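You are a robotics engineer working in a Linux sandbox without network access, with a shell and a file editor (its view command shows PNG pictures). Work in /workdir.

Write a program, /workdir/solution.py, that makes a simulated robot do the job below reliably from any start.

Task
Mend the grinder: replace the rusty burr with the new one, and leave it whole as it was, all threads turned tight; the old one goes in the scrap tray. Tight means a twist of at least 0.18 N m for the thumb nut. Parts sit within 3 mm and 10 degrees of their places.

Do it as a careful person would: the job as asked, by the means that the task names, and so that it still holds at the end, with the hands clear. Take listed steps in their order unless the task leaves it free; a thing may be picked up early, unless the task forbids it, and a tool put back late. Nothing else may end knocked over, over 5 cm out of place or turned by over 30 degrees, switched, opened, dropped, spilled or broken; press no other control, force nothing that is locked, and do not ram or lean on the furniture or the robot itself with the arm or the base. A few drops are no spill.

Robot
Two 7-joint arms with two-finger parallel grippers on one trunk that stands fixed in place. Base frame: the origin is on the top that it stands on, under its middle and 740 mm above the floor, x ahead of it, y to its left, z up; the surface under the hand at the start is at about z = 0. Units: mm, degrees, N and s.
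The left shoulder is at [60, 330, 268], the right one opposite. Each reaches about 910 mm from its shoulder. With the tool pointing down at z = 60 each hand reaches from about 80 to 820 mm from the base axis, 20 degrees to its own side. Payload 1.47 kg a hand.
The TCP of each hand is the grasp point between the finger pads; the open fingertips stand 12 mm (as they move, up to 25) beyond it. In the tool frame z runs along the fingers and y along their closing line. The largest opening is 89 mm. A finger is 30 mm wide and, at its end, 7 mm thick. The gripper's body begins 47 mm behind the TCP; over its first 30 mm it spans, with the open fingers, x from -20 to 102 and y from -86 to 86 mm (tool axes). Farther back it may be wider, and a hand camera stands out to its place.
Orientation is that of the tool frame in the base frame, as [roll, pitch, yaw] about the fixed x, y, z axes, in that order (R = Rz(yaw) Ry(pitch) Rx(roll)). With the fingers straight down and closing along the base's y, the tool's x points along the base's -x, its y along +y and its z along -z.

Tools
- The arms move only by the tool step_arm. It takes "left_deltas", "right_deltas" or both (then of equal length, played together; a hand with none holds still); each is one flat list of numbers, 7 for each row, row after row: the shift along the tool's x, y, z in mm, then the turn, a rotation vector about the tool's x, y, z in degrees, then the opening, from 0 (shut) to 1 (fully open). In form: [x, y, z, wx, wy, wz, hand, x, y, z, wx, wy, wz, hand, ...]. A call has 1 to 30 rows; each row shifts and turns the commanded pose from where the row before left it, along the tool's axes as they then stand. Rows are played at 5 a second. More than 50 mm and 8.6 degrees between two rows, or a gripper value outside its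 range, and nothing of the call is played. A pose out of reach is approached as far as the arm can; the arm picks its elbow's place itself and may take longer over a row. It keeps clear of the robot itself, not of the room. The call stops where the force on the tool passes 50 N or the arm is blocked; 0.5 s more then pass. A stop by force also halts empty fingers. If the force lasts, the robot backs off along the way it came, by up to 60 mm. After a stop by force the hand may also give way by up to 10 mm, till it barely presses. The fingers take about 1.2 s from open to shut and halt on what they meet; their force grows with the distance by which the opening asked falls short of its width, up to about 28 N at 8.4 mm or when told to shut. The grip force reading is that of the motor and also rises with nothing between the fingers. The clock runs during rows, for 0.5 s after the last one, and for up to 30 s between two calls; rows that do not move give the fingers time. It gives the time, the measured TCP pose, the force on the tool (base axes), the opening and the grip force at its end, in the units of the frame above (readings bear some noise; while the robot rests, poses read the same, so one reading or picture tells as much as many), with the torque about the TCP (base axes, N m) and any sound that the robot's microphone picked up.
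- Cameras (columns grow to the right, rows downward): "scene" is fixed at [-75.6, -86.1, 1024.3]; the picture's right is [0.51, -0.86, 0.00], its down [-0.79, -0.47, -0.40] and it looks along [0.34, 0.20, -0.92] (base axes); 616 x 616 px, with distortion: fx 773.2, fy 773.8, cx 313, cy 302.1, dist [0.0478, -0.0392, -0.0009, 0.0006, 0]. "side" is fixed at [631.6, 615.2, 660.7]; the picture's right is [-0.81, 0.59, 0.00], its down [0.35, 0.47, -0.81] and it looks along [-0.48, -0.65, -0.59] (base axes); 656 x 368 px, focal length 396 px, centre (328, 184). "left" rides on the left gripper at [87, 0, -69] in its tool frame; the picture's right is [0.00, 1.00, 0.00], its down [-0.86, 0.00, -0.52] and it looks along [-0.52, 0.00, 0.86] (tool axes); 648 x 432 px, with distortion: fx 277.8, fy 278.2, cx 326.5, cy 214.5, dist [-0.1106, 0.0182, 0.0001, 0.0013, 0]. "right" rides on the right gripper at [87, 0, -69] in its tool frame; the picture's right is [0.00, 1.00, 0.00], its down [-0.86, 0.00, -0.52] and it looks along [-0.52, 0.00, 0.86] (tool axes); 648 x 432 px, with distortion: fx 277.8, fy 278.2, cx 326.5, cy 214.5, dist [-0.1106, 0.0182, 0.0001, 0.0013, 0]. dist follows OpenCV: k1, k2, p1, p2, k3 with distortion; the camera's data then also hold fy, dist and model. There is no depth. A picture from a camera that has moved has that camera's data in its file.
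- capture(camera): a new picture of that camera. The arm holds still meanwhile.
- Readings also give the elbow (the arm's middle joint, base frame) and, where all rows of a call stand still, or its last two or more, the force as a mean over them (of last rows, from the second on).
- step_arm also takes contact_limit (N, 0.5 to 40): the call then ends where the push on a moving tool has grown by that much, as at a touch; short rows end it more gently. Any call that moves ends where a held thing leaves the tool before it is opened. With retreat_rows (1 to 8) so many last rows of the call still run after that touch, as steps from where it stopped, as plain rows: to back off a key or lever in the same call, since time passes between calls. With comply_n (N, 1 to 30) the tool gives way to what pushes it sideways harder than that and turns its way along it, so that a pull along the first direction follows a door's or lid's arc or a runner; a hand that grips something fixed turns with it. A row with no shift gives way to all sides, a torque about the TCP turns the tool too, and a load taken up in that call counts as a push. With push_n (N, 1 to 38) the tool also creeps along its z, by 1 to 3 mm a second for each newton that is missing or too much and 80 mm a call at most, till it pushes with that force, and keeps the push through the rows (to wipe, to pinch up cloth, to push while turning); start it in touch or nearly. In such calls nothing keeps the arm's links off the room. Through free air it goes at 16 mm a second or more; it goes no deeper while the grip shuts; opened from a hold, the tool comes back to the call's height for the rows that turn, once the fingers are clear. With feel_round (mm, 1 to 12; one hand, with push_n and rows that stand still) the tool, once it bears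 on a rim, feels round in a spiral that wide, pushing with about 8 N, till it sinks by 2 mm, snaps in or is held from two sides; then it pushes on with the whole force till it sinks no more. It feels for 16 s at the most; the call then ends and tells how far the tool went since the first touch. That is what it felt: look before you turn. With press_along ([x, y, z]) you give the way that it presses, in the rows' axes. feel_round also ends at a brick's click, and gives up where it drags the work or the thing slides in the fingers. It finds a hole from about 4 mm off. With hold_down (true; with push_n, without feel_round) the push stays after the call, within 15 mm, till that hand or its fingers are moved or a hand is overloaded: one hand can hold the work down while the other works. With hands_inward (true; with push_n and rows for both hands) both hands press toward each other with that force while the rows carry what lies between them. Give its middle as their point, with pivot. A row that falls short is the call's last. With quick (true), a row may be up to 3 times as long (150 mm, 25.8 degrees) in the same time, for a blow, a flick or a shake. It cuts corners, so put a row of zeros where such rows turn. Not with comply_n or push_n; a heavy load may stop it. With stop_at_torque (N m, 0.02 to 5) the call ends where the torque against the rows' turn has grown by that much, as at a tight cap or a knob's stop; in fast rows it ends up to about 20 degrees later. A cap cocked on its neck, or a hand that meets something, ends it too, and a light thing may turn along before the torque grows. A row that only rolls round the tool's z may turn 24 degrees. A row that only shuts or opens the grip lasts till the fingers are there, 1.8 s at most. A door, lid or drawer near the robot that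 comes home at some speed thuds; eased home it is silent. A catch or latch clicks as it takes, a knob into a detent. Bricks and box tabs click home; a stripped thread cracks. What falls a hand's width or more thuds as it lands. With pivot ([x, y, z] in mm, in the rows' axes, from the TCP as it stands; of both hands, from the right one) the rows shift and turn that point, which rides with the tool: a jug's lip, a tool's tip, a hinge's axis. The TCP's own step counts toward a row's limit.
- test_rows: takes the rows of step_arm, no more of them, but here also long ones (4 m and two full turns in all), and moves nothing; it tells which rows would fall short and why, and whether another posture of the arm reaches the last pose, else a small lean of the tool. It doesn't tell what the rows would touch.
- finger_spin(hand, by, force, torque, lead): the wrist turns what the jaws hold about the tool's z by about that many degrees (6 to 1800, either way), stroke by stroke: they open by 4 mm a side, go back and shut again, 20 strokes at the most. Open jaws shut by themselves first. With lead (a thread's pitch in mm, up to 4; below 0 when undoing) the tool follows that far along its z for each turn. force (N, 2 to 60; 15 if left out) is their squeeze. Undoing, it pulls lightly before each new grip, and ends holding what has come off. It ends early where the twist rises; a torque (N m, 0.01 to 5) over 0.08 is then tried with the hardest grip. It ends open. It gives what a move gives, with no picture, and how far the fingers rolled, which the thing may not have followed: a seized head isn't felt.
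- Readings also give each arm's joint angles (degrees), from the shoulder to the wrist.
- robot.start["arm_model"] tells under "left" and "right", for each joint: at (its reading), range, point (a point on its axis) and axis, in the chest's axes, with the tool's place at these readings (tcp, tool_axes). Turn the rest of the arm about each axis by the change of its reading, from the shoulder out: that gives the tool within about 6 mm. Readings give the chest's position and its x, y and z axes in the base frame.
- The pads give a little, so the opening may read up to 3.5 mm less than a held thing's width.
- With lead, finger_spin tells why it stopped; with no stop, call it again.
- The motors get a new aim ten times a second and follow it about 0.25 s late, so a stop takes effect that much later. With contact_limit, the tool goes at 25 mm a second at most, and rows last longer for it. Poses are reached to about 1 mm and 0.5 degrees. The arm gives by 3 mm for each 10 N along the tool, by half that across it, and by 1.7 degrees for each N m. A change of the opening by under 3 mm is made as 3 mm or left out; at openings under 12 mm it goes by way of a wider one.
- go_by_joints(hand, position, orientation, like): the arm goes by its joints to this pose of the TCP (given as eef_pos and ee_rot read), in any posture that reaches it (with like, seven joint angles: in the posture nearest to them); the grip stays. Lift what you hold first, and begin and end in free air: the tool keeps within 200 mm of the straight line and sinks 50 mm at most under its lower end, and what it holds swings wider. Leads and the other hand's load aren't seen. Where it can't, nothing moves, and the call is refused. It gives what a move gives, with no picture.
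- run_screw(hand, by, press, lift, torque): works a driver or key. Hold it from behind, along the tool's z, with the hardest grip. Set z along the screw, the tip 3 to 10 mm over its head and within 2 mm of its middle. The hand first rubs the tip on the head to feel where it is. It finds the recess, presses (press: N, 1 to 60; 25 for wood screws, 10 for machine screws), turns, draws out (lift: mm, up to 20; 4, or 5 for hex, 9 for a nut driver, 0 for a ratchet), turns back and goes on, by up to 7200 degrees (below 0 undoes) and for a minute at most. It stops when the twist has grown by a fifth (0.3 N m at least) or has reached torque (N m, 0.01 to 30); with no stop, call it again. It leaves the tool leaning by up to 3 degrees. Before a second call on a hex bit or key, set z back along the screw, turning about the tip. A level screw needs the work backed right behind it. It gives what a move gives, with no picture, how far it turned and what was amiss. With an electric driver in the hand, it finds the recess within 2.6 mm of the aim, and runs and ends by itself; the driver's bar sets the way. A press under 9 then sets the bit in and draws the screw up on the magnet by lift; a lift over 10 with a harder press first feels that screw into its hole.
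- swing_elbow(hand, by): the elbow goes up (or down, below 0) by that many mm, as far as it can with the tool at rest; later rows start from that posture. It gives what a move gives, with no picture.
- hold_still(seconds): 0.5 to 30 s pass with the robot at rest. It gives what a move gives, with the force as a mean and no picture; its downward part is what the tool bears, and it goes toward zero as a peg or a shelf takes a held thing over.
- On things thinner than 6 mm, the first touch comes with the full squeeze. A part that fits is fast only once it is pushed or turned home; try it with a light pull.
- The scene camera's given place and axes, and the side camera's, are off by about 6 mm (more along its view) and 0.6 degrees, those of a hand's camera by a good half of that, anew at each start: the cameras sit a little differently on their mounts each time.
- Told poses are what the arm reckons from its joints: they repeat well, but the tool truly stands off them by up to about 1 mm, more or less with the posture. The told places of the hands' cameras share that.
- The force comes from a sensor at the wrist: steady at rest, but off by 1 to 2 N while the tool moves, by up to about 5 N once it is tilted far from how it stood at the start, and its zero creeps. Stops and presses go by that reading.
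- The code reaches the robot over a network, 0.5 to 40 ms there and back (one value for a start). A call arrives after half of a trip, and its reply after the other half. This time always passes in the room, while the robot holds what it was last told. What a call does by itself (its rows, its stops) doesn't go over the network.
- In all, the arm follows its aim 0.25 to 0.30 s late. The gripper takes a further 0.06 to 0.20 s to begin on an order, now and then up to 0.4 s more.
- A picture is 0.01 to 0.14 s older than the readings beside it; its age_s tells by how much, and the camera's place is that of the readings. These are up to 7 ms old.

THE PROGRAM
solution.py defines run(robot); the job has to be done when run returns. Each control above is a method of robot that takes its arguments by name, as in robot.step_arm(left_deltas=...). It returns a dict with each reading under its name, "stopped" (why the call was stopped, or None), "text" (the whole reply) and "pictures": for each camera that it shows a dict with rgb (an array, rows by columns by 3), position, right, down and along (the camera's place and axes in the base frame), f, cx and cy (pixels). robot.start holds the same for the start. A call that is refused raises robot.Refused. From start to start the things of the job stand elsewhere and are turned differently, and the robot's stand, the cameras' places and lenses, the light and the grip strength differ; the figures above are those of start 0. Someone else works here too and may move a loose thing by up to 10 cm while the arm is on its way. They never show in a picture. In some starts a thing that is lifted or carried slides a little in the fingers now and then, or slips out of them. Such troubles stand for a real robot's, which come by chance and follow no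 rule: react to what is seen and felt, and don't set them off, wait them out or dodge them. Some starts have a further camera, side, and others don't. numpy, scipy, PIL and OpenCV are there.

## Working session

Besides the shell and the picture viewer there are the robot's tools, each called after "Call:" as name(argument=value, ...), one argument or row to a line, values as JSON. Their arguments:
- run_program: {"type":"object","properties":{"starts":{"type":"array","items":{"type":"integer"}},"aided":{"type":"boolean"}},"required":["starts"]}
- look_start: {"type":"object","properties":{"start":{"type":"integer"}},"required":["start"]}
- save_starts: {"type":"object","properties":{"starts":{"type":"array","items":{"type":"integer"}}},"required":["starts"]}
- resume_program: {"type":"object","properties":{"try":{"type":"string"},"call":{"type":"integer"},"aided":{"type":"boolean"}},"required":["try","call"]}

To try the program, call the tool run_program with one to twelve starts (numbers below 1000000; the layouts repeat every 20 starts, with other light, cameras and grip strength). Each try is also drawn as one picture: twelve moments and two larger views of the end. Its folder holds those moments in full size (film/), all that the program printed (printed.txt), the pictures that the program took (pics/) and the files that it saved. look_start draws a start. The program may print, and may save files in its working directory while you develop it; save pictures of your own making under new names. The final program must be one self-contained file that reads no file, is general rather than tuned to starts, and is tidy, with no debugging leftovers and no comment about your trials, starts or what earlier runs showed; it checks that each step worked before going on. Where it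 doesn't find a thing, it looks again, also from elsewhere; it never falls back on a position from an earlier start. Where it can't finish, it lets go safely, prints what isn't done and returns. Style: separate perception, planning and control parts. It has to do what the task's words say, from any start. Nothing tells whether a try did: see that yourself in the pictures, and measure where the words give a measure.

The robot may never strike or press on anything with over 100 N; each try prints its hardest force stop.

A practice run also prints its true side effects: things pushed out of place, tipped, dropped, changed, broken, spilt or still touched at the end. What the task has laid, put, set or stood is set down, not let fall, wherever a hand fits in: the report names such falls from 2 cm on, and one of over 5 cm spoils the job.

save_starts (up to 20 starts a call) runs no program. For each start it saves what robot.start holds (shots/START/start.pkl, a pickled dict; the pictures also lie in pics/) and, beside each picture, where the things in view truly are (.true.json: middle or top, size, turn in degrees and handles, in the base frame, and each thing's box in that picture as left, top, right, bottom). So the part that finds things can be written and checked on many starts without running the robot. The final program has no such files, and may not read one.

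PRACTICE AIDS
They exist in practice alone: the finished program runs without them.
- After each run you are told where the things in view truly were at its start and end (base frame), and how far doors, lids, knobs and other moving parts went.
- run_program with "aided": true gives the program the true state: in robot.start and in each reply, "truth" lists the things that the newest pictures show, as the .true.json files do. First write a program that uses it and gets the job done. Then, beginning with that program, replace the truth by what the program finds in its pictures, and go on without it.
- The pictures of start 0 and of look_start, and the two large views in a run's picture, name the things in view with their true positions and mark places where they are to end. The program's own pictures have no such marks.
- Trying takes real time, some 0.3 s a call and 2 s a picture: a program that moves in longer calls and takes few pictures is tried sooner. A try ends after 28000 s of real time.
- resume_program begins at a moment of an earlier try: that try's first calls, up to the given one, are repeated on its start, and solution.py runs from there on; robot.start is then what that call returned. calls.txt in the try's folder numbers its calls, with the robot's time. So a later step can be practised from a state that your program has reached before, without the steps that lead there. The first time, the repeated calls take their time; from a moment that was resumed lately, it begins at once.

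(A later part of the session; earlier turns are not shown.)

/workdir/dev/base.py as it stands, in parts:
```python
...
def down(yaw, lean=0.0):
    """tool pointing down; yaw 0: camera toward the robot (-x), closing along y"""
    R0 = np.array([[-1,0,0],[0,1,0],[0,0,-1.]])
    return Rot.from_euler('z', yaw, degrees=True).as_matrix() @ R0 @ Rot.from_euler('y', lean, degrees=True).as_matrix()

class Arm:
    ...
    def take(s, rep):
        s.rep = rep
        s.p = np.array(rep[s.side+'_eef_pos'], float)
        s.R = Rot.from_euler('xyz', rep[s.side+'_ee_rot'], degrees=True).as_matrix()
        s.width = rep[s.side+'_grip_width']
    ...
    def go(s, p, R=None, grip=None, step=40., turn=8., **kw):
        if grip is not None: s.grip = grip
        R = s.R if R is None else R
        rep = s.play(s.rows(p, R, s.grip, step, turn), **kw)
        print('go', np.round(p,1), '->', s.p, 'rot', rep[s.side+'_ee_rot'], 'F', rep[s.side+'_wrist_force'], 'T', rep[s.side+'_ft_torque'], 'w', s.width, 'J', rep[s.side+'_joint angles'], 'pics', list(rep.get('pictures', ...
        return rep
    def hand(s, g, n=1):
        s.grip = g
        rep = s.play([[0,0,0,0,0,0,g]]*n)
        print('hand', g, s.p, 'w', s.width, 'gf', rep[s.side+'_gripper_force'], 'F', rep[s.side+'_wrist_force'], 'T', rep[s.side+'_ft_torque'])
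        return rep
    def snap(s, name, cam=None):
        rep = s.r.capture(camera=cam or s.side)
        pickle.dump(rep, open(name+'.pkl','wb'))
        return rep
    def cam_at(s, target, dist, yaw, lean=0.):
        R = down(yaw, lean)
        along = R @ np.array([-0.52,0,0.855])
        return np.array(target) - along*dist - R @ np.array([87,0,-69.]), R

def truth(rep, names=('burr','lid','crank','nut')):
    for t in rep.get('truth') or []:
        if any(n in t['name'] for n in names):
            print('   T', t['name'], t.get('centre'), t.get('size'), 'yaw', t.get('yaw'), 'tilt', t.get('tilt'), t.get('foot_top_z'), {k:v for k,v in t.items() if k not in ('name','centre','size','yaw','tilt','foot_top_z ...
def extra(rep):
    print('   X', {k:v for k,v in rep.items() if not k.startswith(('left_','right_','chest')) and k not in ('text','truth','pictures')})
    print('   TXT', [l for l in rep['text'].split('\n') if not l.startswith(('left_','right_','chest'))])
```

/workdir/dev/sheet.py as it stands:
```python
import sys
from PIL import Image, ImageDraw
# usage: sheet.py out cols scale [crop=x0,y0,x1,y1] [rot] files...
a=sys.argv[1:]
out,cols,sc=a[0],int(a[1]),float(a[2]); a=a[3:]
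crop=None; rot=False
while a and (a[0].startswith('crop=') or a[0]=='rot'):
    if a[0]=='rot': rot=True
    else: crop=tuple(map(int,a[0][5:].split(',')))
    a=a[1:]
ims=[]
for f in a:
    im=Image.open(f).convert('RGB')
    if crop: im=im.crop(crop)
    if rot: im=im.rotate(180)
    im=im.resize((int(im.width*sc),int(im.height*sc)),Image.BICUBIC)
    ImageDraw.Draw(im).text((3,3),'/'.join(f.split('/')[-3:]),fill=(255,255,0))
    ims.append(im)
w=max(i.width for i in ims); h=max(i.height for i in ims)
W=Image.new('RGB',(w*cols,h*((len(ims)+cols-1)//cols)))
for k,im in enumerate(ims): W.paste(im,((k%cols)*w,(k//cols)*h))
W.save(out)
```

Call:
run_program(
  starts=[0],
  aided=true,
)

```text
start 0: the program ran to its end; ended at 122 s after 29 calls; force stops 0; side effects: none; picture: runs/003_start0/film.png
truly, at the start (base frame, mm): new burr middle [150.0, -14.0, 28.0], turned 39.0 degrees; hopper lid middle [270.0, 120.0, 132.0], turned -90.0 degrees; grinder crank middle [270.0, 79.0, 170.0], turned -90.0 degrees; thumb nut middle [270.0, 120.0, 174.0], turned -90.0 degrees; scrap tray top [251.0, -123.0, 4.0], turned 88.0 degrees; grounds drawer middle [255.0, 120.0, 24.0], slid to 0.0 (shut 0.0, open 60.0); grinder leaflet middle [534.0, 61.0, 133.0], turned -101.0 degrees
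truly, at the end (base frame, mm): new burr middle [150.0, -14.0, 28.0], turned 39.0 degrees; hopper lid middle [270.0, 120.0, 132.0], turned -90.0 degrees; grinder crank middle [270.0, 79.0, 170.0], turned -90.0 degrees; thumb nut middle [270.0, 120.0, 177.0], turned 71.0 degrees; scrap tray top [251.0, -123.0, 4.0], turned 88.0 degrees; grounds drawer middle [255.0, 120.0, 24.0], slid to 0.0 (shut 0.0, open 60.0); grinder leaflet middle [534.0, 61.0, 133.0], turned -101.0 degrees; scrap tray middle [251.0, -123.0, 14.0], turned 88.0 degrees
truly, parts that move: grounds drawer slides from 0 (shut) to 60 (open) mm: 0 at the start, 0 to 0 on the way, 0 at the end
: [-0.1, -0.1, 0.1]
left_mean force: [-0.06, -0.04, -0.15]
left_ft_torque: [0.0, -0.01, 0.0]
left_grip_width: 41.2
left_gripper_force: 0.0
left_joint angles: [22.0, -35.0, 21.5, 152.3, 13.5, 61.6, 33.9]
left_elbow: [-66.0, 360.0, 536.0]
right_eef_pos: [379.6, -329.7, 399.8]
right_ee_rot: [-179.9, 0.1, 179.8]
right_wrist_force: [0.1, -0.3, 0.1]
right_mean force: [0.22, -0.28, 0.03]
right_ft_torque: [0.04, 0.02, 0.0]
right_grip_width: 88.7
right_gripper_force: 0.0
right_joint angles: [26.3, -30.7, -17.7, 115.3, -9.0, 94.1, -169.5]
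right_elbow: [-28.1, -390.9, 546.1]
chest position: [0.0, 0.0, 268.0]
chest axes: [[1.0, 0.0, 0.0], [0.0, 1.0, 0.0], [0.0, 0.0, 1.0]]
fingers rolled: -360.0
strokes: 3
   X {'stopped': None, 't': 54.9, 'fingers rolled': -360.0, 'strokes': 3}
   TXT ['t: 54.9', 'fingers rolled: -360.0', 'strokes: 3']
   T new burr [150.0, -14.0, 28.0] [33.0, 33.0, 56.0] yaw 39.0 tilt 0 [0.0, 56.0] {}
   T hopper lid [270.0, 120.0, 132.0] [100.0, 100.0, 36.0] yaw -90.0 tilt 0 [114.0, 150.0] {}
   T grinder crank [270.0, 79.0, 170.0] [104.0, 25.0, 40.0] yaw -90.0 tilt 0 [149.0, 190.0] {}
   T thumb nut [270.0, 120.0, 175.0] [27.0, 27.0, 20.0] yaw -89.0 tilt 0 [165.0, 185.0] {}
t: 121.9
left_eef_pos: [270.4, 120.1, 194.4]
left_ee_rot: [-179.6, 0.5, 161.1]
left_wrist_force: [-0.4, 0.0, 0.1]
left_mean force: [-0.31, 0.02, 0.04]
left_ft_torque: [0.01, -0.07, 0.0]
left_grip_width: 41.2
left_gripper_force: 0.0
left_joint angles: [-15.1, -54.7, 50.4, 149.8, 40.8, 75.8, 169.4]
left_elbow: [-142.0, 233.8, 464.9]
right_eef_pos: [379.6, -329.7, 399.8]
right_ee_rot: [-179.9, 0.1, 179.8]
right_wrist_force: [0.0, -0.3, 0.2]
right_mean force: [-0.01, -0.2, 0.11]
right_ft_torque: [0.04, 0.0, -0.01]
right_grip_width: 88.7
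right_gripper_force: 0.1
right_joint angles: [26.3, -30.7, -17.7, 115.3, -9.0, 94.1, -169.5]
right_elbow: [-28.1, -390.9, 546.1]
chest position: [0.0, 0.0, 268.0]
chest axes: [[1.0, 0.0, 0.0], [0.0, 1.0, 0.0], [0.0, 0.0, 1.0]]
fingers rolled: -880.0
strokes: 6
   X {'stopped': None, 't': 121.9, 'fingers rolled': -880.0, 'strokes': 6}
   TXT ['t: 121.9', 'fingers rolled: -880.0', 'strokes: 6']
   T new burr [150.0, -14.0, 28.0] [33.0, 33.0, 56.0] yaw 39.0 tilt 0 [0.0, 56.0] {}
   T hopper lid [270.0, 120.0, 132.0] [100.0, 100.0, 36.0] yaw -90.0 tilt 0 [114.0, 150.0] {}
   T grinder crank [270.0, 79.0, 170.0] [104.0, 25.0, 40.0] yaw -90.0 tilt 0 [149.0, 190.0] {}
   T thumb nut [270.0, 120.0, 177.0] [27.0, 27.0, 20.0] yaw 71.0 tilt 0 [167.0, 187.0] {}
```

```bash
cd /workdir; R=$(ls -d runs/* | tail -1); cat $R/printed.txt; cat $R/calls.txt | tr '\n' ';'; python3 dev/sheet.py tmp/a.png 3 1 $(ls $R/pics/*left.png | tail -n +2)
```

```text
go [ 380 -330  400] -> [ 379.5 -329.8  399.9] rot [179.9, 0.0, 179.8] F [0.1, 0.0, 0.1] T [-0.01, 0.03, -0.01] w 88.7 J [26.3, -30.6, -17.7, 115.2, -8.9, 94.1, -169.6] pics []
go [270 300 300] -> [269.9 300.2 299.8] rot [-180.0, 0.0, -179.9] F [-0.2, 0.1, -0.2] T [0.0, -0.02, -0.01] w 0.0 J [56.8, -64.9, -26.5, 144.8, -24.0, 96.9, -138.2] pics []
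go [270 300  45] -> [270.4 300.2  45. ] rot [-179.9, -0.1, 180.0] F [-0.2, 0.5, -0.3] T [-0.06, -0.03, -0.01] w 0.0 J [51.8, -48.2, -63.5, 175.4, -59.9, 50.4, -133.6] pics []
STOPPED stopped in row 13 (left hand): the force on the tool changed by as much as was asked; the commanded pose now lies on the row's line, as far along as the tool got
go [270 300  15] -> [270.6 300.3  24.4] rot [-179.9, 0.1, 180.0] F [-0.4, 0.0, 0.7] T [0.03, -0.07, 0.0] w 0.0 J [55.2, -40.6, -69.8, 175.4, -65.1, 42.2, -131.1] pics []
   X {'stopped': "stopped in row 13 (left hand): the force on the tool changed by as much as was asked; the commanded pose now lies on the row's line, as far along as the tool got", 't': 8.5, "left joints allow a turn about the tool's z of": [50.0, -360.0], 'stopped in row 13 (left hand)': "the force on the tool changed by as much as was asked; the commanded pose now lies on the row's line, as far along as the tool got"}
   TXT ['t: 8.5', "left joints allow a turn about the tool's z of: [50.0, -360.0]", "stopped in row 13 (left hand): the force on the tool changed by as much as was asked; the commanded pose now lies on the row's line, as far along as the tool got"]
[270.4 300.2  24.4] [-0.4, 0.0, 0.2]
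go [270 300  45] -> [270.3 299.9  45. ] rot [-179.9, 0.1, 180.0] F [-0.6, 0.2, -0.1] T [-0.03, -0.09, -0.01] w 26.8 J [51.3, -47.9, -63.1, 175.7, -59.9, 49.9, -133.7] pics []
hand 0.3 [270.3 299.9  44.9] w 26.8 gf 0.1 F [-0.5, 0.2, -0.1] T [-0.02, -0.06, 0.0]
STOPPED stopped in row 12 (left hand): the force on the tool changed by as much as was asked; the commanded pose now lies on the row's line, as far along as the tool got
go [270 300  15] -> [270.  300.1  25.4] rot [-180.0, 0.1, 180.0] F [-0.3, 0.0, 0.2] T [0.01, -0.07, -0.01] w 26.8 J [54.7, -40.5, -69.1, 175.6, -64.5, 42.2, -131.5] pics []
   X {'stopped': "stopped in row 12 (left hand): the force on the tool changed by as much as was asked; the commanded pose now lies on the row's line, as far along as the tool got", 't': 14.5, "left joints allow a turn about the tool's z of": [50.0, -360.0], 'stopped in row 12 (left hand)': "the force on the tool changed by as much as was asked; the commanded pose now lies on the row's line, as far along as the tool got"}
   TXT ['t: 14.5', "left joints allow a turn about the tool's z of: [50.0, -360.0]", "stopped in row 12 (left hand): the force on the tool changed by as much as was asked; the commanded pose now lies on the row's line, as far along as the tool got"]
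[269.9 300.1  25.4] [-0.3, 0.1, 0.4]
go [270 300  45] -> [269.9 300.2  45. ] rot [179.6, -0.2, 180.0] F [-0.2, 0.1, -0.2] T [-0.02, -0.03, 0.0] w 44.1 J [51.5, -47.3, -62.4, 175.6, -59.2, 49.9, -133.6] pics []
hand 0.5 [269.8 300.2  44.9] w 44.1 gf 0.1 F [-0.3, 0.2, 0.0] T [-0.04, -0.05, 0.0]
STOPPED stopped in row 13 (left hand): the force on the tool changed by as much as was asked; the commanded pose now lies on the row's line, as far along as the tool got
go [270 300  15] -> [270.2 299.5  23.9] rot [179.7, -0.1, 180.0] F [-0.3, 0.2, 1.1] T [-0.06, -0.02, 0.0] w 44.1 J [55.2, -39.2, -68.8, 175.4, -63.9, 41.3, -131.2] pics []
   X {'stopped': "stopped in row 13 (left hand): the force on the tool changed by as much as was asked; the commanded pose now lies on the row's line, as far along as the tool got", 't': 20.6, "left joints allow a turn about the tool's z of": [50.0, -360.0], 'stopped in row 13 (left hand)': "the force on the tool changed by as much as was asked; the commanded pose now lies on the row's line, as far along as the tool got"}
   TXT ['t: 20.6', "left joints allow a turn about the tool's z of: [50.0, -360.0]", "stopped in row 13 (left hand): the force on the tool changed by as much as was asked; the commanded pose now lies on the row's line, as far along as the tool got"]
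[270.2 299.5  23.9] [0.4, -0.2, 0.7]
go [270 300 260] -> [269.7 300.4 259.9] rot [-180.0, 0.1, 179.9] F [-0.1, 0.3, 0.1] T [-0.04, -0.02, -0.01] w 88.7 J [54.6, -67.0, -28.8, 151.9, -26.4, 91.9, -138.6] pics []
go [200.9 120.  284. ] -> [201.5 120.3 283.7] rot [179.8, 39.7, -179.9] F [-0.1, -0.1, -0.2] T [0.01, -0.03, 0.0] w 88.7 J [61.5, -62.5, 21.6, 160.4, -20.2, 69.7, -100.7] pics []
go [200.9 120.  224. ] -> [200.7 120.2 224.4] rot [-179.7, 40.3, 180.0] F [-0.4, -0.2, 0.1] T [0.02, -0.05, 0.02] w 88.7 J [63.1, -61.8, 24.8, 169.2, -19.8, 61.7, -94.5] pics []
go [270 120 240] -> [270.2 119.8 239.5] rot [-179.9, -0.2, 179.8] F [-0.5, 0.3, -0.1] T [-0.05, -0.07, 0.0] w 88.7 J [60.1, -36.2, -12.9, 146.2, -7.8, 69.4, -127.8] pics []
go [270 120 191] -> [269.7 120.3 191.4] rot [179.7, 0.0, -180.0] F [0.0, 0.2, -0.2] T [-0.04, 0.0, 0.0] w 44.5 J [59.7, -33.6, -13.5, 152.6, -8.8, 60.7, -127.3] pics []
hand 0 [269.7 119.8 191.4] w 26.8 gf 28.0 F [-0.3, -2.8, -0.1] T [-0.07, 0.0, 0.02]
t: 54.9
left_eef_pos: [269.5, 119.8, 191.6]
left_ee_rot: [-179.7, -0.1, 0.6]
left_wrist_force: [-0.1, -0.1, 0.1]
left_mean force: [-0.06, -0.04, -0.15]
left_ft_torque: [0.0, -0.01, 0.0]
left_grip_width: 41.2
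left_gripper_force: 0.0
left_joint angles: [22.0, -35.0, 21.5, 152.3, 13.5, 61.6, 33.9]
left_elbow: [-66.0, 360.0, 536.0]
right_eef_pos: [379.6, -329.7, 399.8]
right_ee_rot: [-179.9, 0.1, 179.8]
right_wrist_force: [0.1, -0.3, 0.1]
right_mean force: [0.22, -0.28, 0.03]
right_ft_torque: [0.04, 0.02, 0.0]
right_grip_width: 88.7
right_gripper_force: 0.0
right_joint angles: [26.3, -30.7, -17.7, 115.3, -9.0, 94.1, -169.5]
right_elbow: [-28.1, -390.9, 546.1]
chest position: [0.0, 0.0, 268.0]
chest axes: [[1.0, 0.0, 0.0], [0.0, 1.0, 0.0], [0.0, 0.0, 1.0]]
fingers rolled: -360.0
strokes: 3
   X {'stopped': None, 't': 54.9, 'fingers rolled': -360.0, 'strokes': 3}
   TXT ['t: 54.9', 'fingers rolled: -360.0', 'strokes: 3']
   T new burr [150.0, -14.0, 28.0] [33.0, 33.0, 56.0] yaw 39.0 tilt 0 [0.0, 56.0] {}
   T hopper lid [270.0, 120.0, 132.0] [100.0, 100.0, 36.0] yaw -90.0 tilt 0 [114.0, 150.0] {}
   T grinder crank [270.0, 79.0, 170.0] [104.0, 25.0, 40.0] yaw -90.0 tilt 0 [149.0, 190.0] {}
   T thumb nut [270.0, 120.0, 175.0] [27.0, 27.0, 20.0] yaw -89.0 tilt 0 [165.0, 185.0] {}
t: 121.9
left_eef_pos: [270.4, 120.1, 194.4]
left_ee_rot: [-179.6, 0.5, 161.1]
left_wrist_force: [-0.4, 0.0, 0.1]
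left_mean force: [-0.31, 0.02, 0.04]
left_ft_torque: [0.01, -0.07, 0.0]
left_grip_width: 41.2
left_gripper_force: 0.0
left_joint angles: [-15.1, -54.7, 50.4, 149.8, 40.8, 75.8, 169.4]
left_elbow: [-142.0, 233.8, 464.9]
right_eef_pos: [379.6, -329.7, 399.8]
right_ee_rot: [-179.9, 0.1, 179.8]
right_wrist_force: [0.0, -0.3, 0.2]
right_mean force: [-0.01, -0.2, 0.11]
right_ft_torque: [0.04, 0.0, -0.01]
right_grip_width: 88.7
right_gripper_force: 0.1
right_joint angles: [26.3, -30.7, -17.7, 115.3, -9.0, 94.1, -169.5]
right_elbow: [-28.1, -390.9, 546.1]
chest position: [0.0, 0.0, 268.0]
chest axes: [[1.0, 0.0, 0.0], [0.0, 1.0, 0.0], [0.0, 0.0, 1.0]]
fingers rolled: -880.0
strokes: 6
   X {'stopped': None, 't': 121.9, 'fingers rolled': -880.0, 'strokes': 6}
   TXT ['t: 121.9', 'fingers rolled: -880.0', 'strokes: 6']
   T new burr [150.0, -14.0, 28.0] [33.0, 33.0, 56.0] yaw 39.0 tilt 0 [0.0, 56.0] {}
   T hopper lid [270.0, 120.0, 132.0] [100.0, 100.0, 36.0] yaw -90.0 tilt 0 [114.0, 150.0] {}
   T grinder crank [270.0, 79.0, 170.0] [104.0, 25.0, 40.0] yaw -90.0 tilt 0 [149.0, 190.0] {}
   T thumb nut [270.0, 120.0, 177.0] [27.0, 27.0, 20.0] yaw 71.0 tilt 0 [167.0, 187.0] {}
1 2.0 s step_arm;2 3.4 s step_arm;3 5.4 s step_arm;4 5.4 s capture;5 8.5 s step_arm;6 9.6 s hold_still;7 10.8 s step_arm;8 11.6 s step_arm;9 11.6 s capture;10 14.5 s step_arm;11 15.5 s hold_still;12 16.8 s step_arm;13 17.5 s step_arm;14 17.5 s capture;15 20.6 s step_arm;16 21.6 s hold_still;17 23.4 s step_arm;18 24.9 s step_arm;19 26.1 s step_arm;20 26.1 s capture;21 27.9 s step_arm;22 29.4 s step_arm;23 29.4 s capture;24 30.7 s step_arm;25 30.8 s capture;26 54.9 s finger_spin;27 54.9 s capture;28 121.9 s finger_spin;29 121.9 s capture;
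```

View /workdir/tmp/a.png

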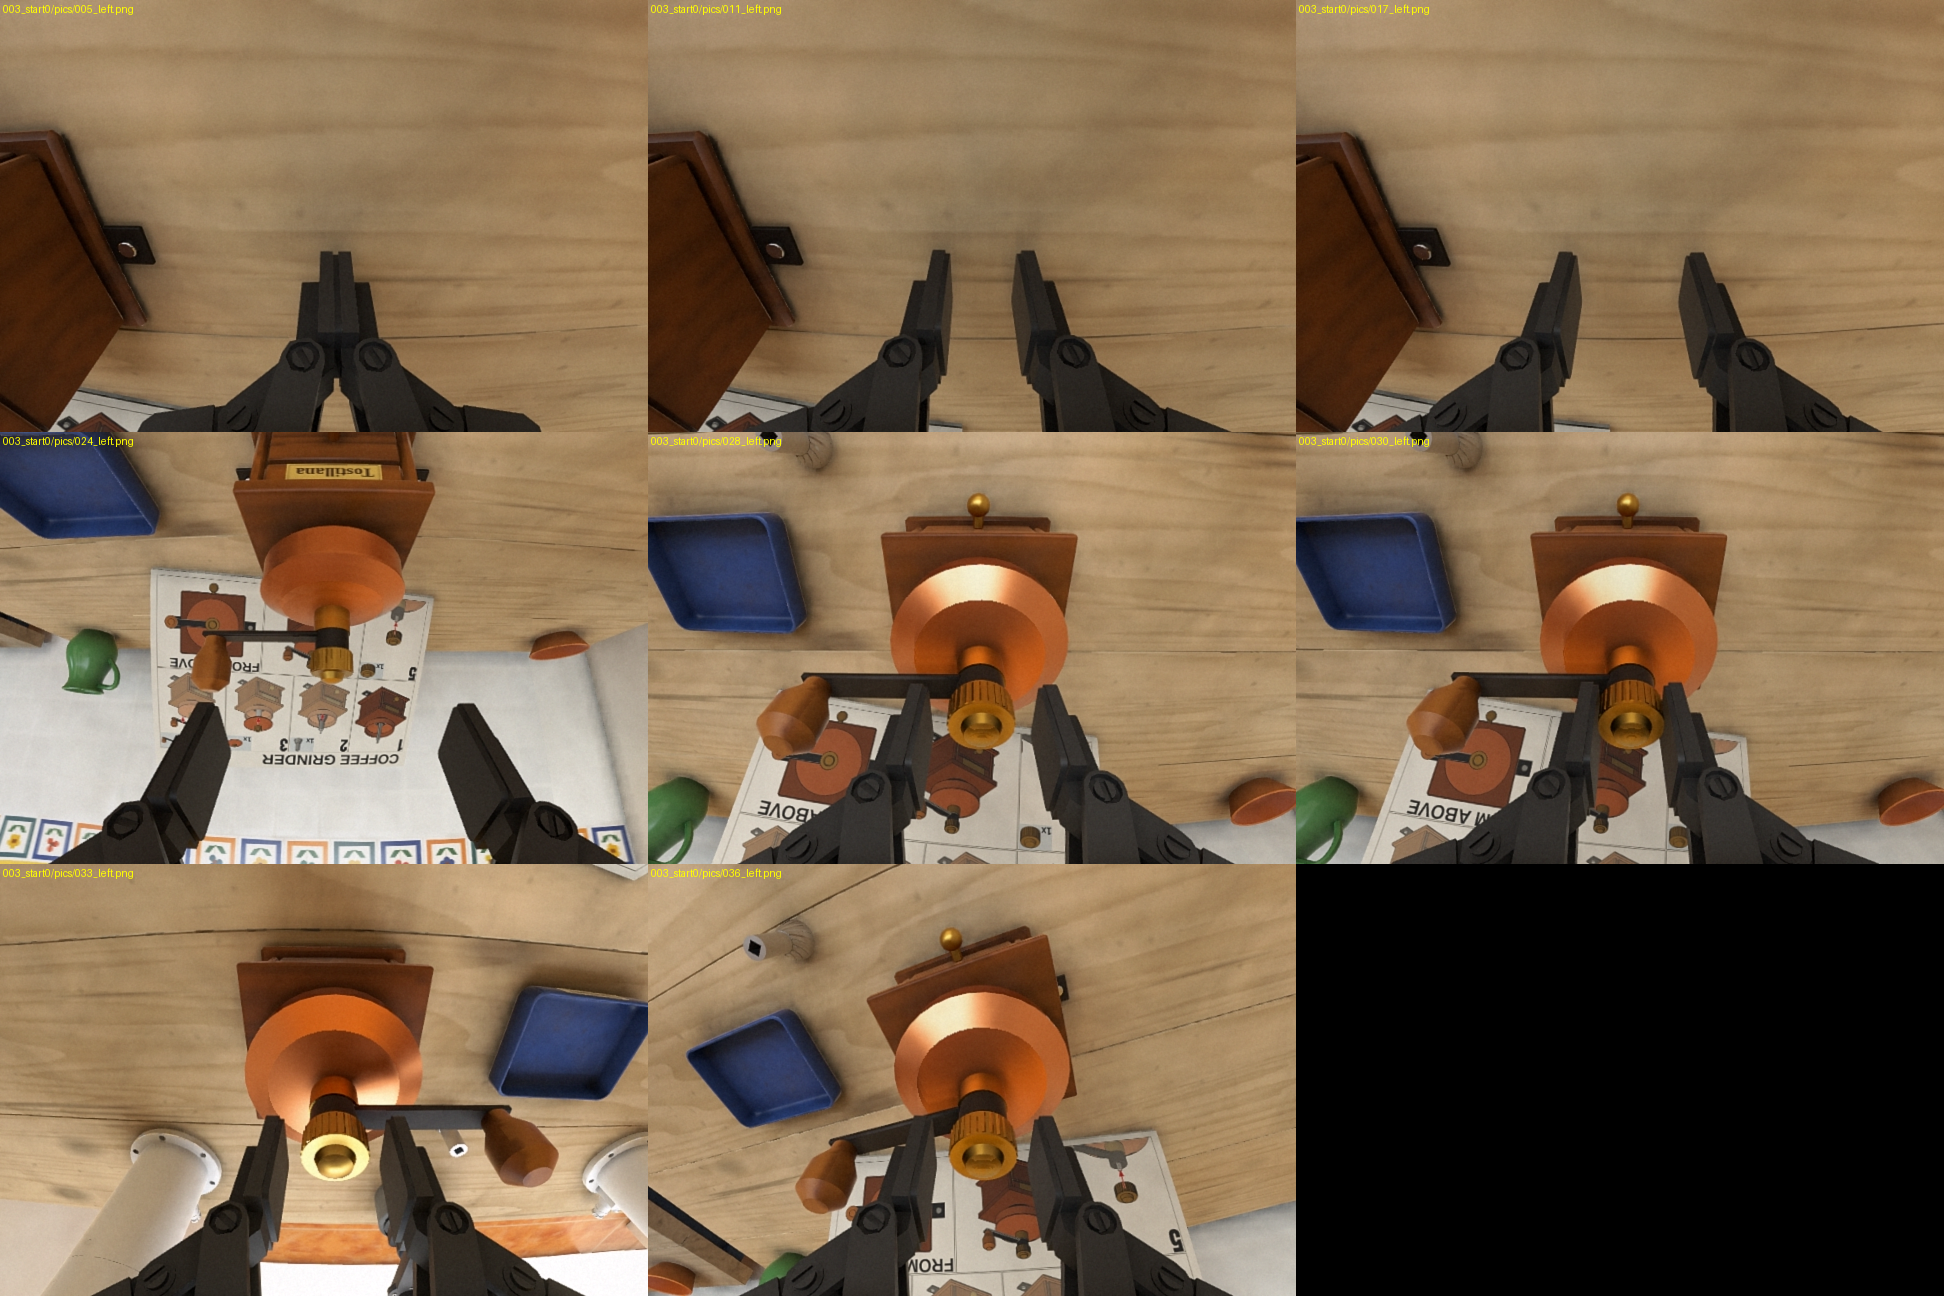

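```bash
cd /workdir; cat > dev/e3.py <<'EOF'
def run(robot):
    L = Arm(robot,'left'); Rr = Arm(robot,'right')
    for k in range(4):
        rep = robot.finger_spin(hand='left', by=-720, force=20, lead=-1.0); L.take(rep); extra(rep)
        print(L.p, rep['left_ee_rot'], L.width, rep['left_gripper_force'], rep['left_joint angles'])
        truth(L.snap('n%d'%k), ['nut'])
        if L.width<30: break
EOF
cat dev/base.py dev/e3.py > solution.py
```

```text
(no output)
```

Call:
resume_program(
  try="003_start0",
  call=29,
  aided=true,
)

```text
start 0: the program ran to its end; ended at 215 s after 4 calls; force stops 0; side effects: wm nut is still touched; picture: runs/004_start0/film.png
truly, at the start (base frame, mm): new burr middle [150.0, -14.0, 28.0], turned 39.0 degrees; hopper lid middle [270.0, 120.0, 132.0], turned -90.0 degrees; grinder crank middle [270.0, 79.0, 170.0], turned -90.0 degrees; thumb nut middle [270.0, 120.0, 174.0], turned -90.0 degrees; scrap tray top [251.0, -123.0, 4.0], turned 88.0 degrees; grounds drawer middle [255.0, 120.0, 24.0], slid to 0.0 (shut 0.0, open 60.0); grinder leaflet middle [534.0, 61.0, 133.0], turned -101.0 degrees
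truly, at the end (base frame, mm): new burr middle [150.0, -14.0, 28.0], turned 39.0 degrees; hopper lid middle [270.0, 120.0, 132.0], turned -90.0 degrees; grinder crank middle [270.0, 79.0, 170.0], turned -90.0 degrees; thumb nut middle [270.0, 120.0, 186.0], turned 72.0 degrees; scrap tray top [251.0, -123.0, 4.0], turned 88.0 degrees; grounds drawer middle [255.0, 120.0, 24.0], slid to 0.0 (shut 0.0, open 60.0); grinder leaflet middle [534.0, 61.0, 133.0], turned -101.0 degrees; scrap tray middle [251.0, -123.0, 14.0], turned 88.0 degrees
truly, parts that move: grounds drawer slides from 0 (shut) to 60 (open) mm: 0 at the start, 0 to 0 on the way, 0 at the end
   X {'stopped': None, 't': 183.6, 'fingers rolled': -720.0, 'strokes': 5}
   TXT ['t: 183.6', 'fingers rolled: -720.0', 'strokes: 5']
[269.9 119.8 196.1] [179.3, 0.3, 161.1] 41.2 0.1 [-14.4, -54.1, 50.4, 149.3, 39.3, 75.7, 170.8]
   T thumb nut [270.0, 120.0, 179.0] [27.0, 27.0, 20.0] yaw 71.0 tilt 0 [169.0, 189.0] {}
   X {'stopped': 'it has come off its thread and is still held', 't': 215.1, 'fingers rolled': -360.0, 'strokes': 3}
   TXT ['t: 215.1', 'fingers rolled: -360.0', 'strokes: 3', 'stopped: it has come off its thread and is still held']
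[270.1 119.6 201.9] [179.7, 0.2, 161.5] 26.8 27.9 [-18.9, -58.3, 51.8, 148.1, 42.5, 80.2, 167.5]
   T thumb nut [270.0, 120.0, 186.0] [27.0, 27.0, 20.0] yaw 72.0 tilt 1 [175.0, 196.0] {}
```

```bash
cd /workdir; R=$(ls -d runs/* | tail -1); echo $R; cat $R/calls.txt | tail -n 8| tr '\n' ';'; ls $R/pics
```

```text
runs/004_start0
26 54.9 s finger_spin;27 54.9 s capture;28 121.9 s finger_spin;29 121.9 s capture;30 183.6 s finger_spin;31 183.7 s capture;32 215.1 s finger_spin;33 215.1 s capture;037_left.json
037_left.png
040_left.json
040_left.png
043_left.json
043_left.png
```

```bash
cd /workdir; cat >> dev/base.py <<'EOF'
def still(A, s=0.5):
    rep=A.r.hold_still(seconds=s); A.take(rep); print('still', A.p, 'F', rep[A.side+'_mean force'], 'T', rep[A.side+'_ft_torque'], 'w', A.width); return rep
EOF
cat > dev/e4.py <<'EOF'
def run(robot):
    L = Arm(robot,'left'); Rr = Arm(robot,'right')
    L.grip=0
    L.go([270,120,260]); still(L); L.snap('a0')
    L.go([330,420,260], down(0))
    L.go([330,420,35]); L.snap('a1')
    L.go([330,420,15], step=2, contact_limit=3); still(L)
    L.hand(0.5); L.go([330,420,80]); truth(L.snap('a2'),['nut'])
    L.go([330,420,260], grip=1)
    p,R = L.cam_at([270,120,160], 190, -40, -40)
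    L.go(p+[0,0,60],R); L.go(p,R); L.snap('a3')
    L.go([270,120,230], down(-90)); L.go([270,120,205], down(-90)); L.snap('a4')
    L.go([270,90,205], grip=0.4)
    L.go([270,90,178]); L.snap('a5')
    L.hand(0); L.snap('a6')
    L.go([270,90,210], step=3, contact_limit=10); still(L); truth(L.snap('a7'),['crank'])
    L.go([270,90,260]); still(L)
    L.go([330,300,260]); L.go([330,300,40]);
    L.go([330,300,15], step=2, contact_limit=3); still(L); L.snap('a8')
    L.hand(0.4); L.go([330,300,90]); truth(L.snap('a9'),['crank'])
    L.go([330,300,260], grip=1)
    p,R = L.cam_at([270,120,160], 190, -40, -40)
    L.go(p+[0,0,60],R); L.go(p,R); L.snap('a10')
    L.go([270,120,230], down(-45)); L.go([270,120,200]); L.snap('a11')
EOF
cat dev/base.py dev/e4.py > solution.py
```

```text
(no output)
```

Call:
resume_program(
  try="004_start0",
  call=33,
  aided=true,
)

```text
start 0: the program ran to its end; ended at 260 s after 43 calls; force stops 0; side effects: none; picture: runs/005_start0/film.png
truly, at the start (base frame, mm): new burr middle [150.0, -14.0, 28.0], turned 39.0 degrees; hopper lid middle [270.0, 120.0, 132.0], turned -90.0 degrees; grinder crank middle [270.0, 79.0, 170.0], turned -90.0 degrees; thumb nut middle [270.0, 120.0, 174.0], turned -90.0 degrees; scrap tray top [251.0, -123.0, 4.0], turned 88.0 degrees; grounds drawer middle [255.0, 120.0, 24.0], slid to 0.0 (shut 0.0, open 60.0); grinder leaflet middle [534.0, 61.0, 133.0], turned -101.0 degrees
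truly, at the end (base frame, mm): new burr middle [150.0, -14.0, 28.0], turned 39.0 degrees; hopper lid middle [270.0, 120.0, 132.0], turned -90.0 degrees; grinder crank middle [270.0, 77.0, 166.0], turned -90.0 degrees; thumb nut middle [331.0, 420.0, 10.0], turned 90.0 degrees; scrap tray top [251.0, -123.0, 4.0], turned 88.0 degrees; grounds drawer middle [255.0, 120.0, 24.0], slid to 0.0 (shut 0.0, open 60.0); grinder leaflet middle [534.0, 61.0, 133.0], turned -101.0 degrees; scrap tray middle [251.0, -123.0, 14.0], turned 88.0 degrees
truly, parts that move: grounds drawer slides from 0 (shut) to 60 (open) mm: 0 at the start, 0 to 0 on the way, 0 at the end
0] -> [270.9  89.7 210.1] rot [179.9, 0.1, 90.4] F [-0.3, 0.2, -0.3] T [-0.02, -0.06, 0.01] w 0.0 J [13.2, -34.2, 31.7, 146.3, 19.0, 64.8, 122.3] pics []
still [270.7  89.7 209.8] F [-0.2, 0.23, -0.19] T [-0.01, -0.04, 0.01] w 0.0
   T grinder crank [270.0, 77.0, 166.0] [104.0, 25.0, 40.0] yaw -90.0 tilt 8 [139.0, 193.0] {}
go [270  90 260] -> [270.   90.4 260.3] rot [179.8, 0.1, 90.4] F [-0.2, 0.0, -0.1] T [0.0, -0.04, 0.01] w 0.0 J [12.7, -36.5, 29.1, 139.7, 17.6, 73.7, 122.3] pics []
still [270.   90.2 259.9] F [-0.29, 0.12, -0.17] T [0.0, -0.04, 0.02] w 0.0
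go [330 300 260] -> [330.6 299.8 260.8] rot [-180.0, 0.1, 90.4] F [-0.1, -0.2, 0.1] T [0.03, -0.02, 0.02] w 0.0 J [2.4, -41.6, 3.0, 146.7, 2.2, 74.8, 94.5] pics []
go [330 300  40] -> [329.5 301.1  40.1] rot [-180.0, 0.0, 90.4] F [-0.2, 0.3, 0.1] T [-0.05, -0.04, 0.02] w 0.0 J [1.0, -13.9, 6.1, 168.9, 3.6, 25.0, 94.0] pics []
STOPPED stopped in row 10 (left hand): the force on the tool changed by as much as was asked; the commanded pose now lies on the row's line, as far along as the tool got
go [330 300  15] -> [330.2 300.1  24.3] rot [179.9, 0.0, 90.3] F [0.0, 0.3, 0.6] T [-0.04, -0.04, 0.01] w 0.0 J [0.7, -9.4, 6.5, 169.1, 3.2, 20.2, 94.5] pics []
still [330.1 300.1  24.3] F [0.17, 0.35, 0.39] T [-0.06, -0.02, 0.01] w 0.0
hand 0.4 [329.9 300.2  24.4] w 35.9 gf 0.0 F [-0.3, 0.1, 0.9] T [0.02, -0.01, 0.01]
go [330 300  90] -> [329.5 300.1  90.2] rot [179.8, 0.0, 90.4] F [-0.2, 0.4, -0.3] T [-0.05, -0.06, 0.01] w 35.9 J [1.2, -26.1, 6.0, 167.1, 4.2, 38.8, 93.7] pics []
   T grinder crank [270.0, 77.0, 166.0] [104.0, 25.0, 40.0] yaw -90.0 tilt 8 [139.0, 193.0] {}
go [330 300 260] -> [330.3 299.3 260.4] rot [179.8, -0.2, 90.3] F [-0.3, 0.0, 0.0] T [0.01, -0.07, 0.02] w 88.3 J [0.0, -41.9, 5.2, 146.8, 3.4, 74.8, 93.3] pics []
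go [217.1 164.4 284. ] -> [217.3 165.  283.4] rot [179.8, 39.9, 140.1] F [-0.2, 0.3, 0.3] T [0.0, -0.02, 0.02] w 88.3 J [8.6, -110.1, 20.7, 173.6, 39.7, 80.2, 154.0] pics []
go [217.1 164.4 224. ] -> [216.7 163.8 252.8] rot [-179.8, 40.3, 139.6] F [0.1, 0.1, 0.1] T [0.0, 0.01, 0.01] w 88.3 J [18.7, -116.1, 23.8, 180.4, 38.1, 78.0, 160.0] pics []
go [270 120 230] -> [270.7 120.3 230.1] rot [-179.8, -0.3, 135.3] F [-0.4, 0.0, 0.1] T [0.0, -0.07, 0.01] w 88.3 J [-4.5, -46.7, 39.7, 145.8, 28.8, 75.7, 152.6] pics []
go [270 120 200] -> [269.5 120.4 199.5] rot [-179.8, -0.1, 135.4] F [-0.5, -0.1, -0.2] T [0.02, -0.09, 0.02] w 88.3 J [-4.1, -45.8, 42.4, 150.0, 31.1, 70.4, 152.3] pics []
```

```bash
cd /workdir; R=$(ls -d runs/* | tail -1); echo $R; cat $R/printed.txt | cut -c1-200; tail -1 $R/calls.txt; python3 dev/sheet.py tmp/a.png 3 1 $(ls $R/pics/*left.png | tail -n +2)
```

```text
runs/005_start0
go [270 120 260] -> [270.  119.9 260.1] rot [179.8, 0.2, 161.5] F [-0.3, -0.4, -0.7] T [0.05, -0.06, 0.01] w 26.8 J [-23.0, -60.5, 46.4, 140.1, 38.9, 90.2, 166.2] pics []
still [270.  119.8 259.7] F [-0.24, -0.05, -0.79] T [0.01, -0.02, 0.01] w 26.8
go [330 420 260] -> [329.8 421.  260.8] rot [-179.8, -0.1, 180.0] F [0.0, 0.5, -0.7] T [-0.06, -0.04, 0.01] w 26.8 J [-47.3, -42.0, 22.2, 144.4, 15.2, 76.1, 145.8] pics []
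go [330 420  35] -> [330.5 420.4  34.6] rot [-180.0, -0.1, -180.0] F [-0.7, 0.1, -1.2] T [-0.01, -0.1, 0.02] w 26.8 J [-51.1, -11.3, 36.9, 165.9, 16.6, 24.2, 150.0] pics []
STOPPED stopped in row 6 (left hand): the force on the tool changed by as much as was asked; the commanded pose now lies on the row's line, as far along as the tool got
go [330 420  15] -> [330.9 420.2  26.7] rot [-180.0, -0.1, -180.0] F [-0.7, 0.0, -0.1] T [0.02, -0.05, 0.01] w 26.8 J [-52.2, -8.9, 37.7, 166.0, 14.7, 21.8, 151.4] pics []
still [330.9 420.2  26.7] F [-0.68, -0.15, -0.17] T [0.03, -0.03, 0.01] w 26.8
hand 0.5 [331.  420.2  26.6] w 44.5 gf 0.0 F [-0.3, -0.2, -0.4] T [0.04, -0.06, 0.01]
go [330 420  80] -> [329.8 420.1  80.4] rot [179.9, 0.1, -180.0] F [0.0, 0.2, 0.1] T [-0.03, 0.01, 0.01] w 44.5 J [-47.3, -23.7, 32.9, 164.4, 20.9, 37.6, 146.6] pics []
   T thumb nut [331.0, 420.0, 10.0] [27.0, 27.0, 20.0] yaw 90.0 tilt 0 [0.0, 20.0] {}
go [330 420 260] -> [329.7 420.4 260.1] rot [179.9, 0.1, -179.9] F [-0.2, 0.1, 0.0] T [0.01, -0.02, 0.0] w 88.7 J [-47.1, -42.4, 22.3, 144.7, 15.2, 75.8, 146.1] pics []
go [217.1 164.4 284. ] -> [216.6 164.9 283. ] rot [-179.8, 39.9, 140.1] F [0.0, 0.0, 0.4] T [0.03, 0.03, 0.02] w 88.7 J [16.0, -108.0, 19.0, 174.5, 34.2, 75.9, 159.2] pics []
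go [217.1 164.4 224. ] -> [217.5 164.1 251.6] rot [-179.7, 40.1, 140.1] F [-0.2, 0.2, 0.3] T [0.0, -0.01, 0.02] w 88.7 J [19.9, -115.4, 23.9, 180.5, 37.2, 77.1, 161.1] pics []
go [270 120 230] -> [270.3 119.7 229.8] rot [-179.9, -0.2, 89.7] F [-0.5, 0.1, -0.2] T [-0.03, -0.09, 0.02] w 88.7 J [13.6, -39.1, 26.5, 147.0, 17.3, 70.1, 118.4] pics []
go [270 120 205] -> [269.6 120.9 204.7] rot [-179.9, -0.2, 90.3] F [-0.3, 0.2, -0.1] T [-0.03, -0.05, 0.02] w 88.7 J [13.6, -38.2, 27.9, 150.5, 18.4, 65.6, 118.7] pics []
go [270  90 205] -> [269.4  89.5 205.1] rot [179.9, 0.1, 90.4] F [-0.2, 0.0, -0.3] T [0.0, -0.04, 0.02] w 35.1 J [13.5, -34.0, 31.9, 147.1, 19.2, 63.9, 122.5] pics []
go [270  90 178] -> [270.6  89.8 177.6] rot [179.9, 0.0, 90.4] F [-0.4, 0.4, -0.2] T [-0.05, -0.06, 0.03] w 35.1 J [13.2, -31.6, 33.7, 150.1, 19.9, 58.5, 122.5] pics []
hand 0 [270.4  89.9 178.4] w 0.0 gf 21.8 F [-0.3, 0.3, -0.2] T [-0.05, -0.06, 0.02]
go [270  90 210] -> [270.9  89.7 210.1] rot [179.9, 0.1, 90.4] F [-0.3, 0.2, -0.3] T [-0.02, -0.06, 0.01] w 0.0 J [13.2, -34.2, 31.7, 146.3, 19.0, 64.8, 122.3] pics []
still [270.7  89.7 209.8] F [-0.2, 0.23, -0.19] T [-0.01, -0.04, 0.01] w 0.0
   T grinder crank [270.0, 77.0, 166.0] [104.0, 25.0, 40.0] yaw -90.0 tilt 8 [139.0, 193.0] {}
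go [270  90 260] -> [270.   90.4 260.3] rot [179.8, 0.1, 90.4] F [-0.2, 0.0, -0.1] T [0.0, -0.04, 0.01] w 0.0 J [12.7, -36.5, 29.1, 139.7, 17.6, 73.7, 122.3] pics []
still [270.   90.2 259.9] F [-0.29, 0.12, -0.17] T [0.0, -0.04, 0.02] w 0.0
go [330 300 260] -> [330.6 299.8 260.8] rot [-180.0, 0.1, 90.4] F [-0.1, -0.2, 0.1] T [0.03, -0.02, 0.02] w 0.0 J [2.4, -41.6, 3.0, 146.7, 2.2, 74.8, 94.5] pics []
go [330 300  40] -> [329.5 301.1  40.1] rot [-180.0, 0.0, 90.4] F [-0.2, 0.3, 0.1] T [-0.05, -0.04, 0.02] w 0.0 J [1.0, -13.9, 6.1, 168.9, 3.6, 25.0, 94.0] pics []
STOPPED stopped in row 10 (left hand): the force on the tool changed by as much as was asked; the commanded pose now lies on the row's line, as far along as the tool got
go [330 300  15] -> [330.2 300.1  24.3] rot [179.9, 0.0, 90.3] F [0.0, 0.3, 0.6] T [-0.04, -0.04, 0.01] w 0.0 J [0.7, -9.4, 6.5, 169.1, 3.2, 20.2, 94.5] pics []
still [330.1 300.1  24.3] F [0.17, 0.35, 0.39] T [-0.06, -0.02, 0.01] w 0.0
hand 0.4 [329.9 300.2  24.4] w 35.9 gf 0.0 F [-0.3, 0.1, 0.9] T [0.02, -0.01, 0.01]
go [330 300  90] -> [329.5 300.1  90.2] rot [179.8, 0.0, 90.4] F [-0.2, 0.4, -0.3] T [-0.05, -0.06, 0.01] w 35.9 J [1.2, -26.1, 6.0, 167.1, 4.2, 38.8, 93.7] pics []
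   T grinder crank [270.0, 77.0, 166.0] [104.0, 25.0, 40.0] yaw -90.0 tilt 8 [139.0, 193.0] {}
go [330 300 260] -> [330.3 299.3 260.4] rot [179.8, -0.2, 90.3] F [-0.3, 0.0, 0.0] T [0.01, -0.07, 0.02] w 88.3 J [0.0, -41.9, 5.2, 146.8, 3.4, 74.8, 93.3] pics []
go [217.1 164.4 284. ] -> [217.3 165.  283.4] rot [179.8, 39.9, 140.1] F [-0.2, 0.3, 0.3] T [0.0, -0.02, 0.02] w 88.3 J [8.6, -110.1, 20.7, 173.6, 39.7, 80.2, 154.0] pics []
go [217.1 164.4 224. ] -> [216.7 163.8 252.8] rot [-179.8, 40.3, 139.6] F [0.1, 0.1, 0.1] T [0.0, 0.01, 0.01] w 88.3 J [18.7, -116.1, 23.8, 180.4, 38.1, 78.0, 160.0] pics []
go [270 120 230] -> [270.7 120.3 230.1] rot [-179.8, -0.3, 135.3] F [-0.4, 0.0, 0.1] T [0.0, -0.07, 0.01] w 88.3 J [-4.5, -46.7, 39.7, 145.8, 28.8, 75.7, 152.6] pics []
go [270 120 200] -> [269.5 120.4 199.5] rot [-179.8, -0.1, 135.4] F [-0.5, -0.1, -0.2] T [0.02, -0.09, 0.02] w 88.3 J [-4.1, -45.8, 42.4, 150.0, 31.1, 70.4, 152.3] pics []
76 260.5 s capture
```

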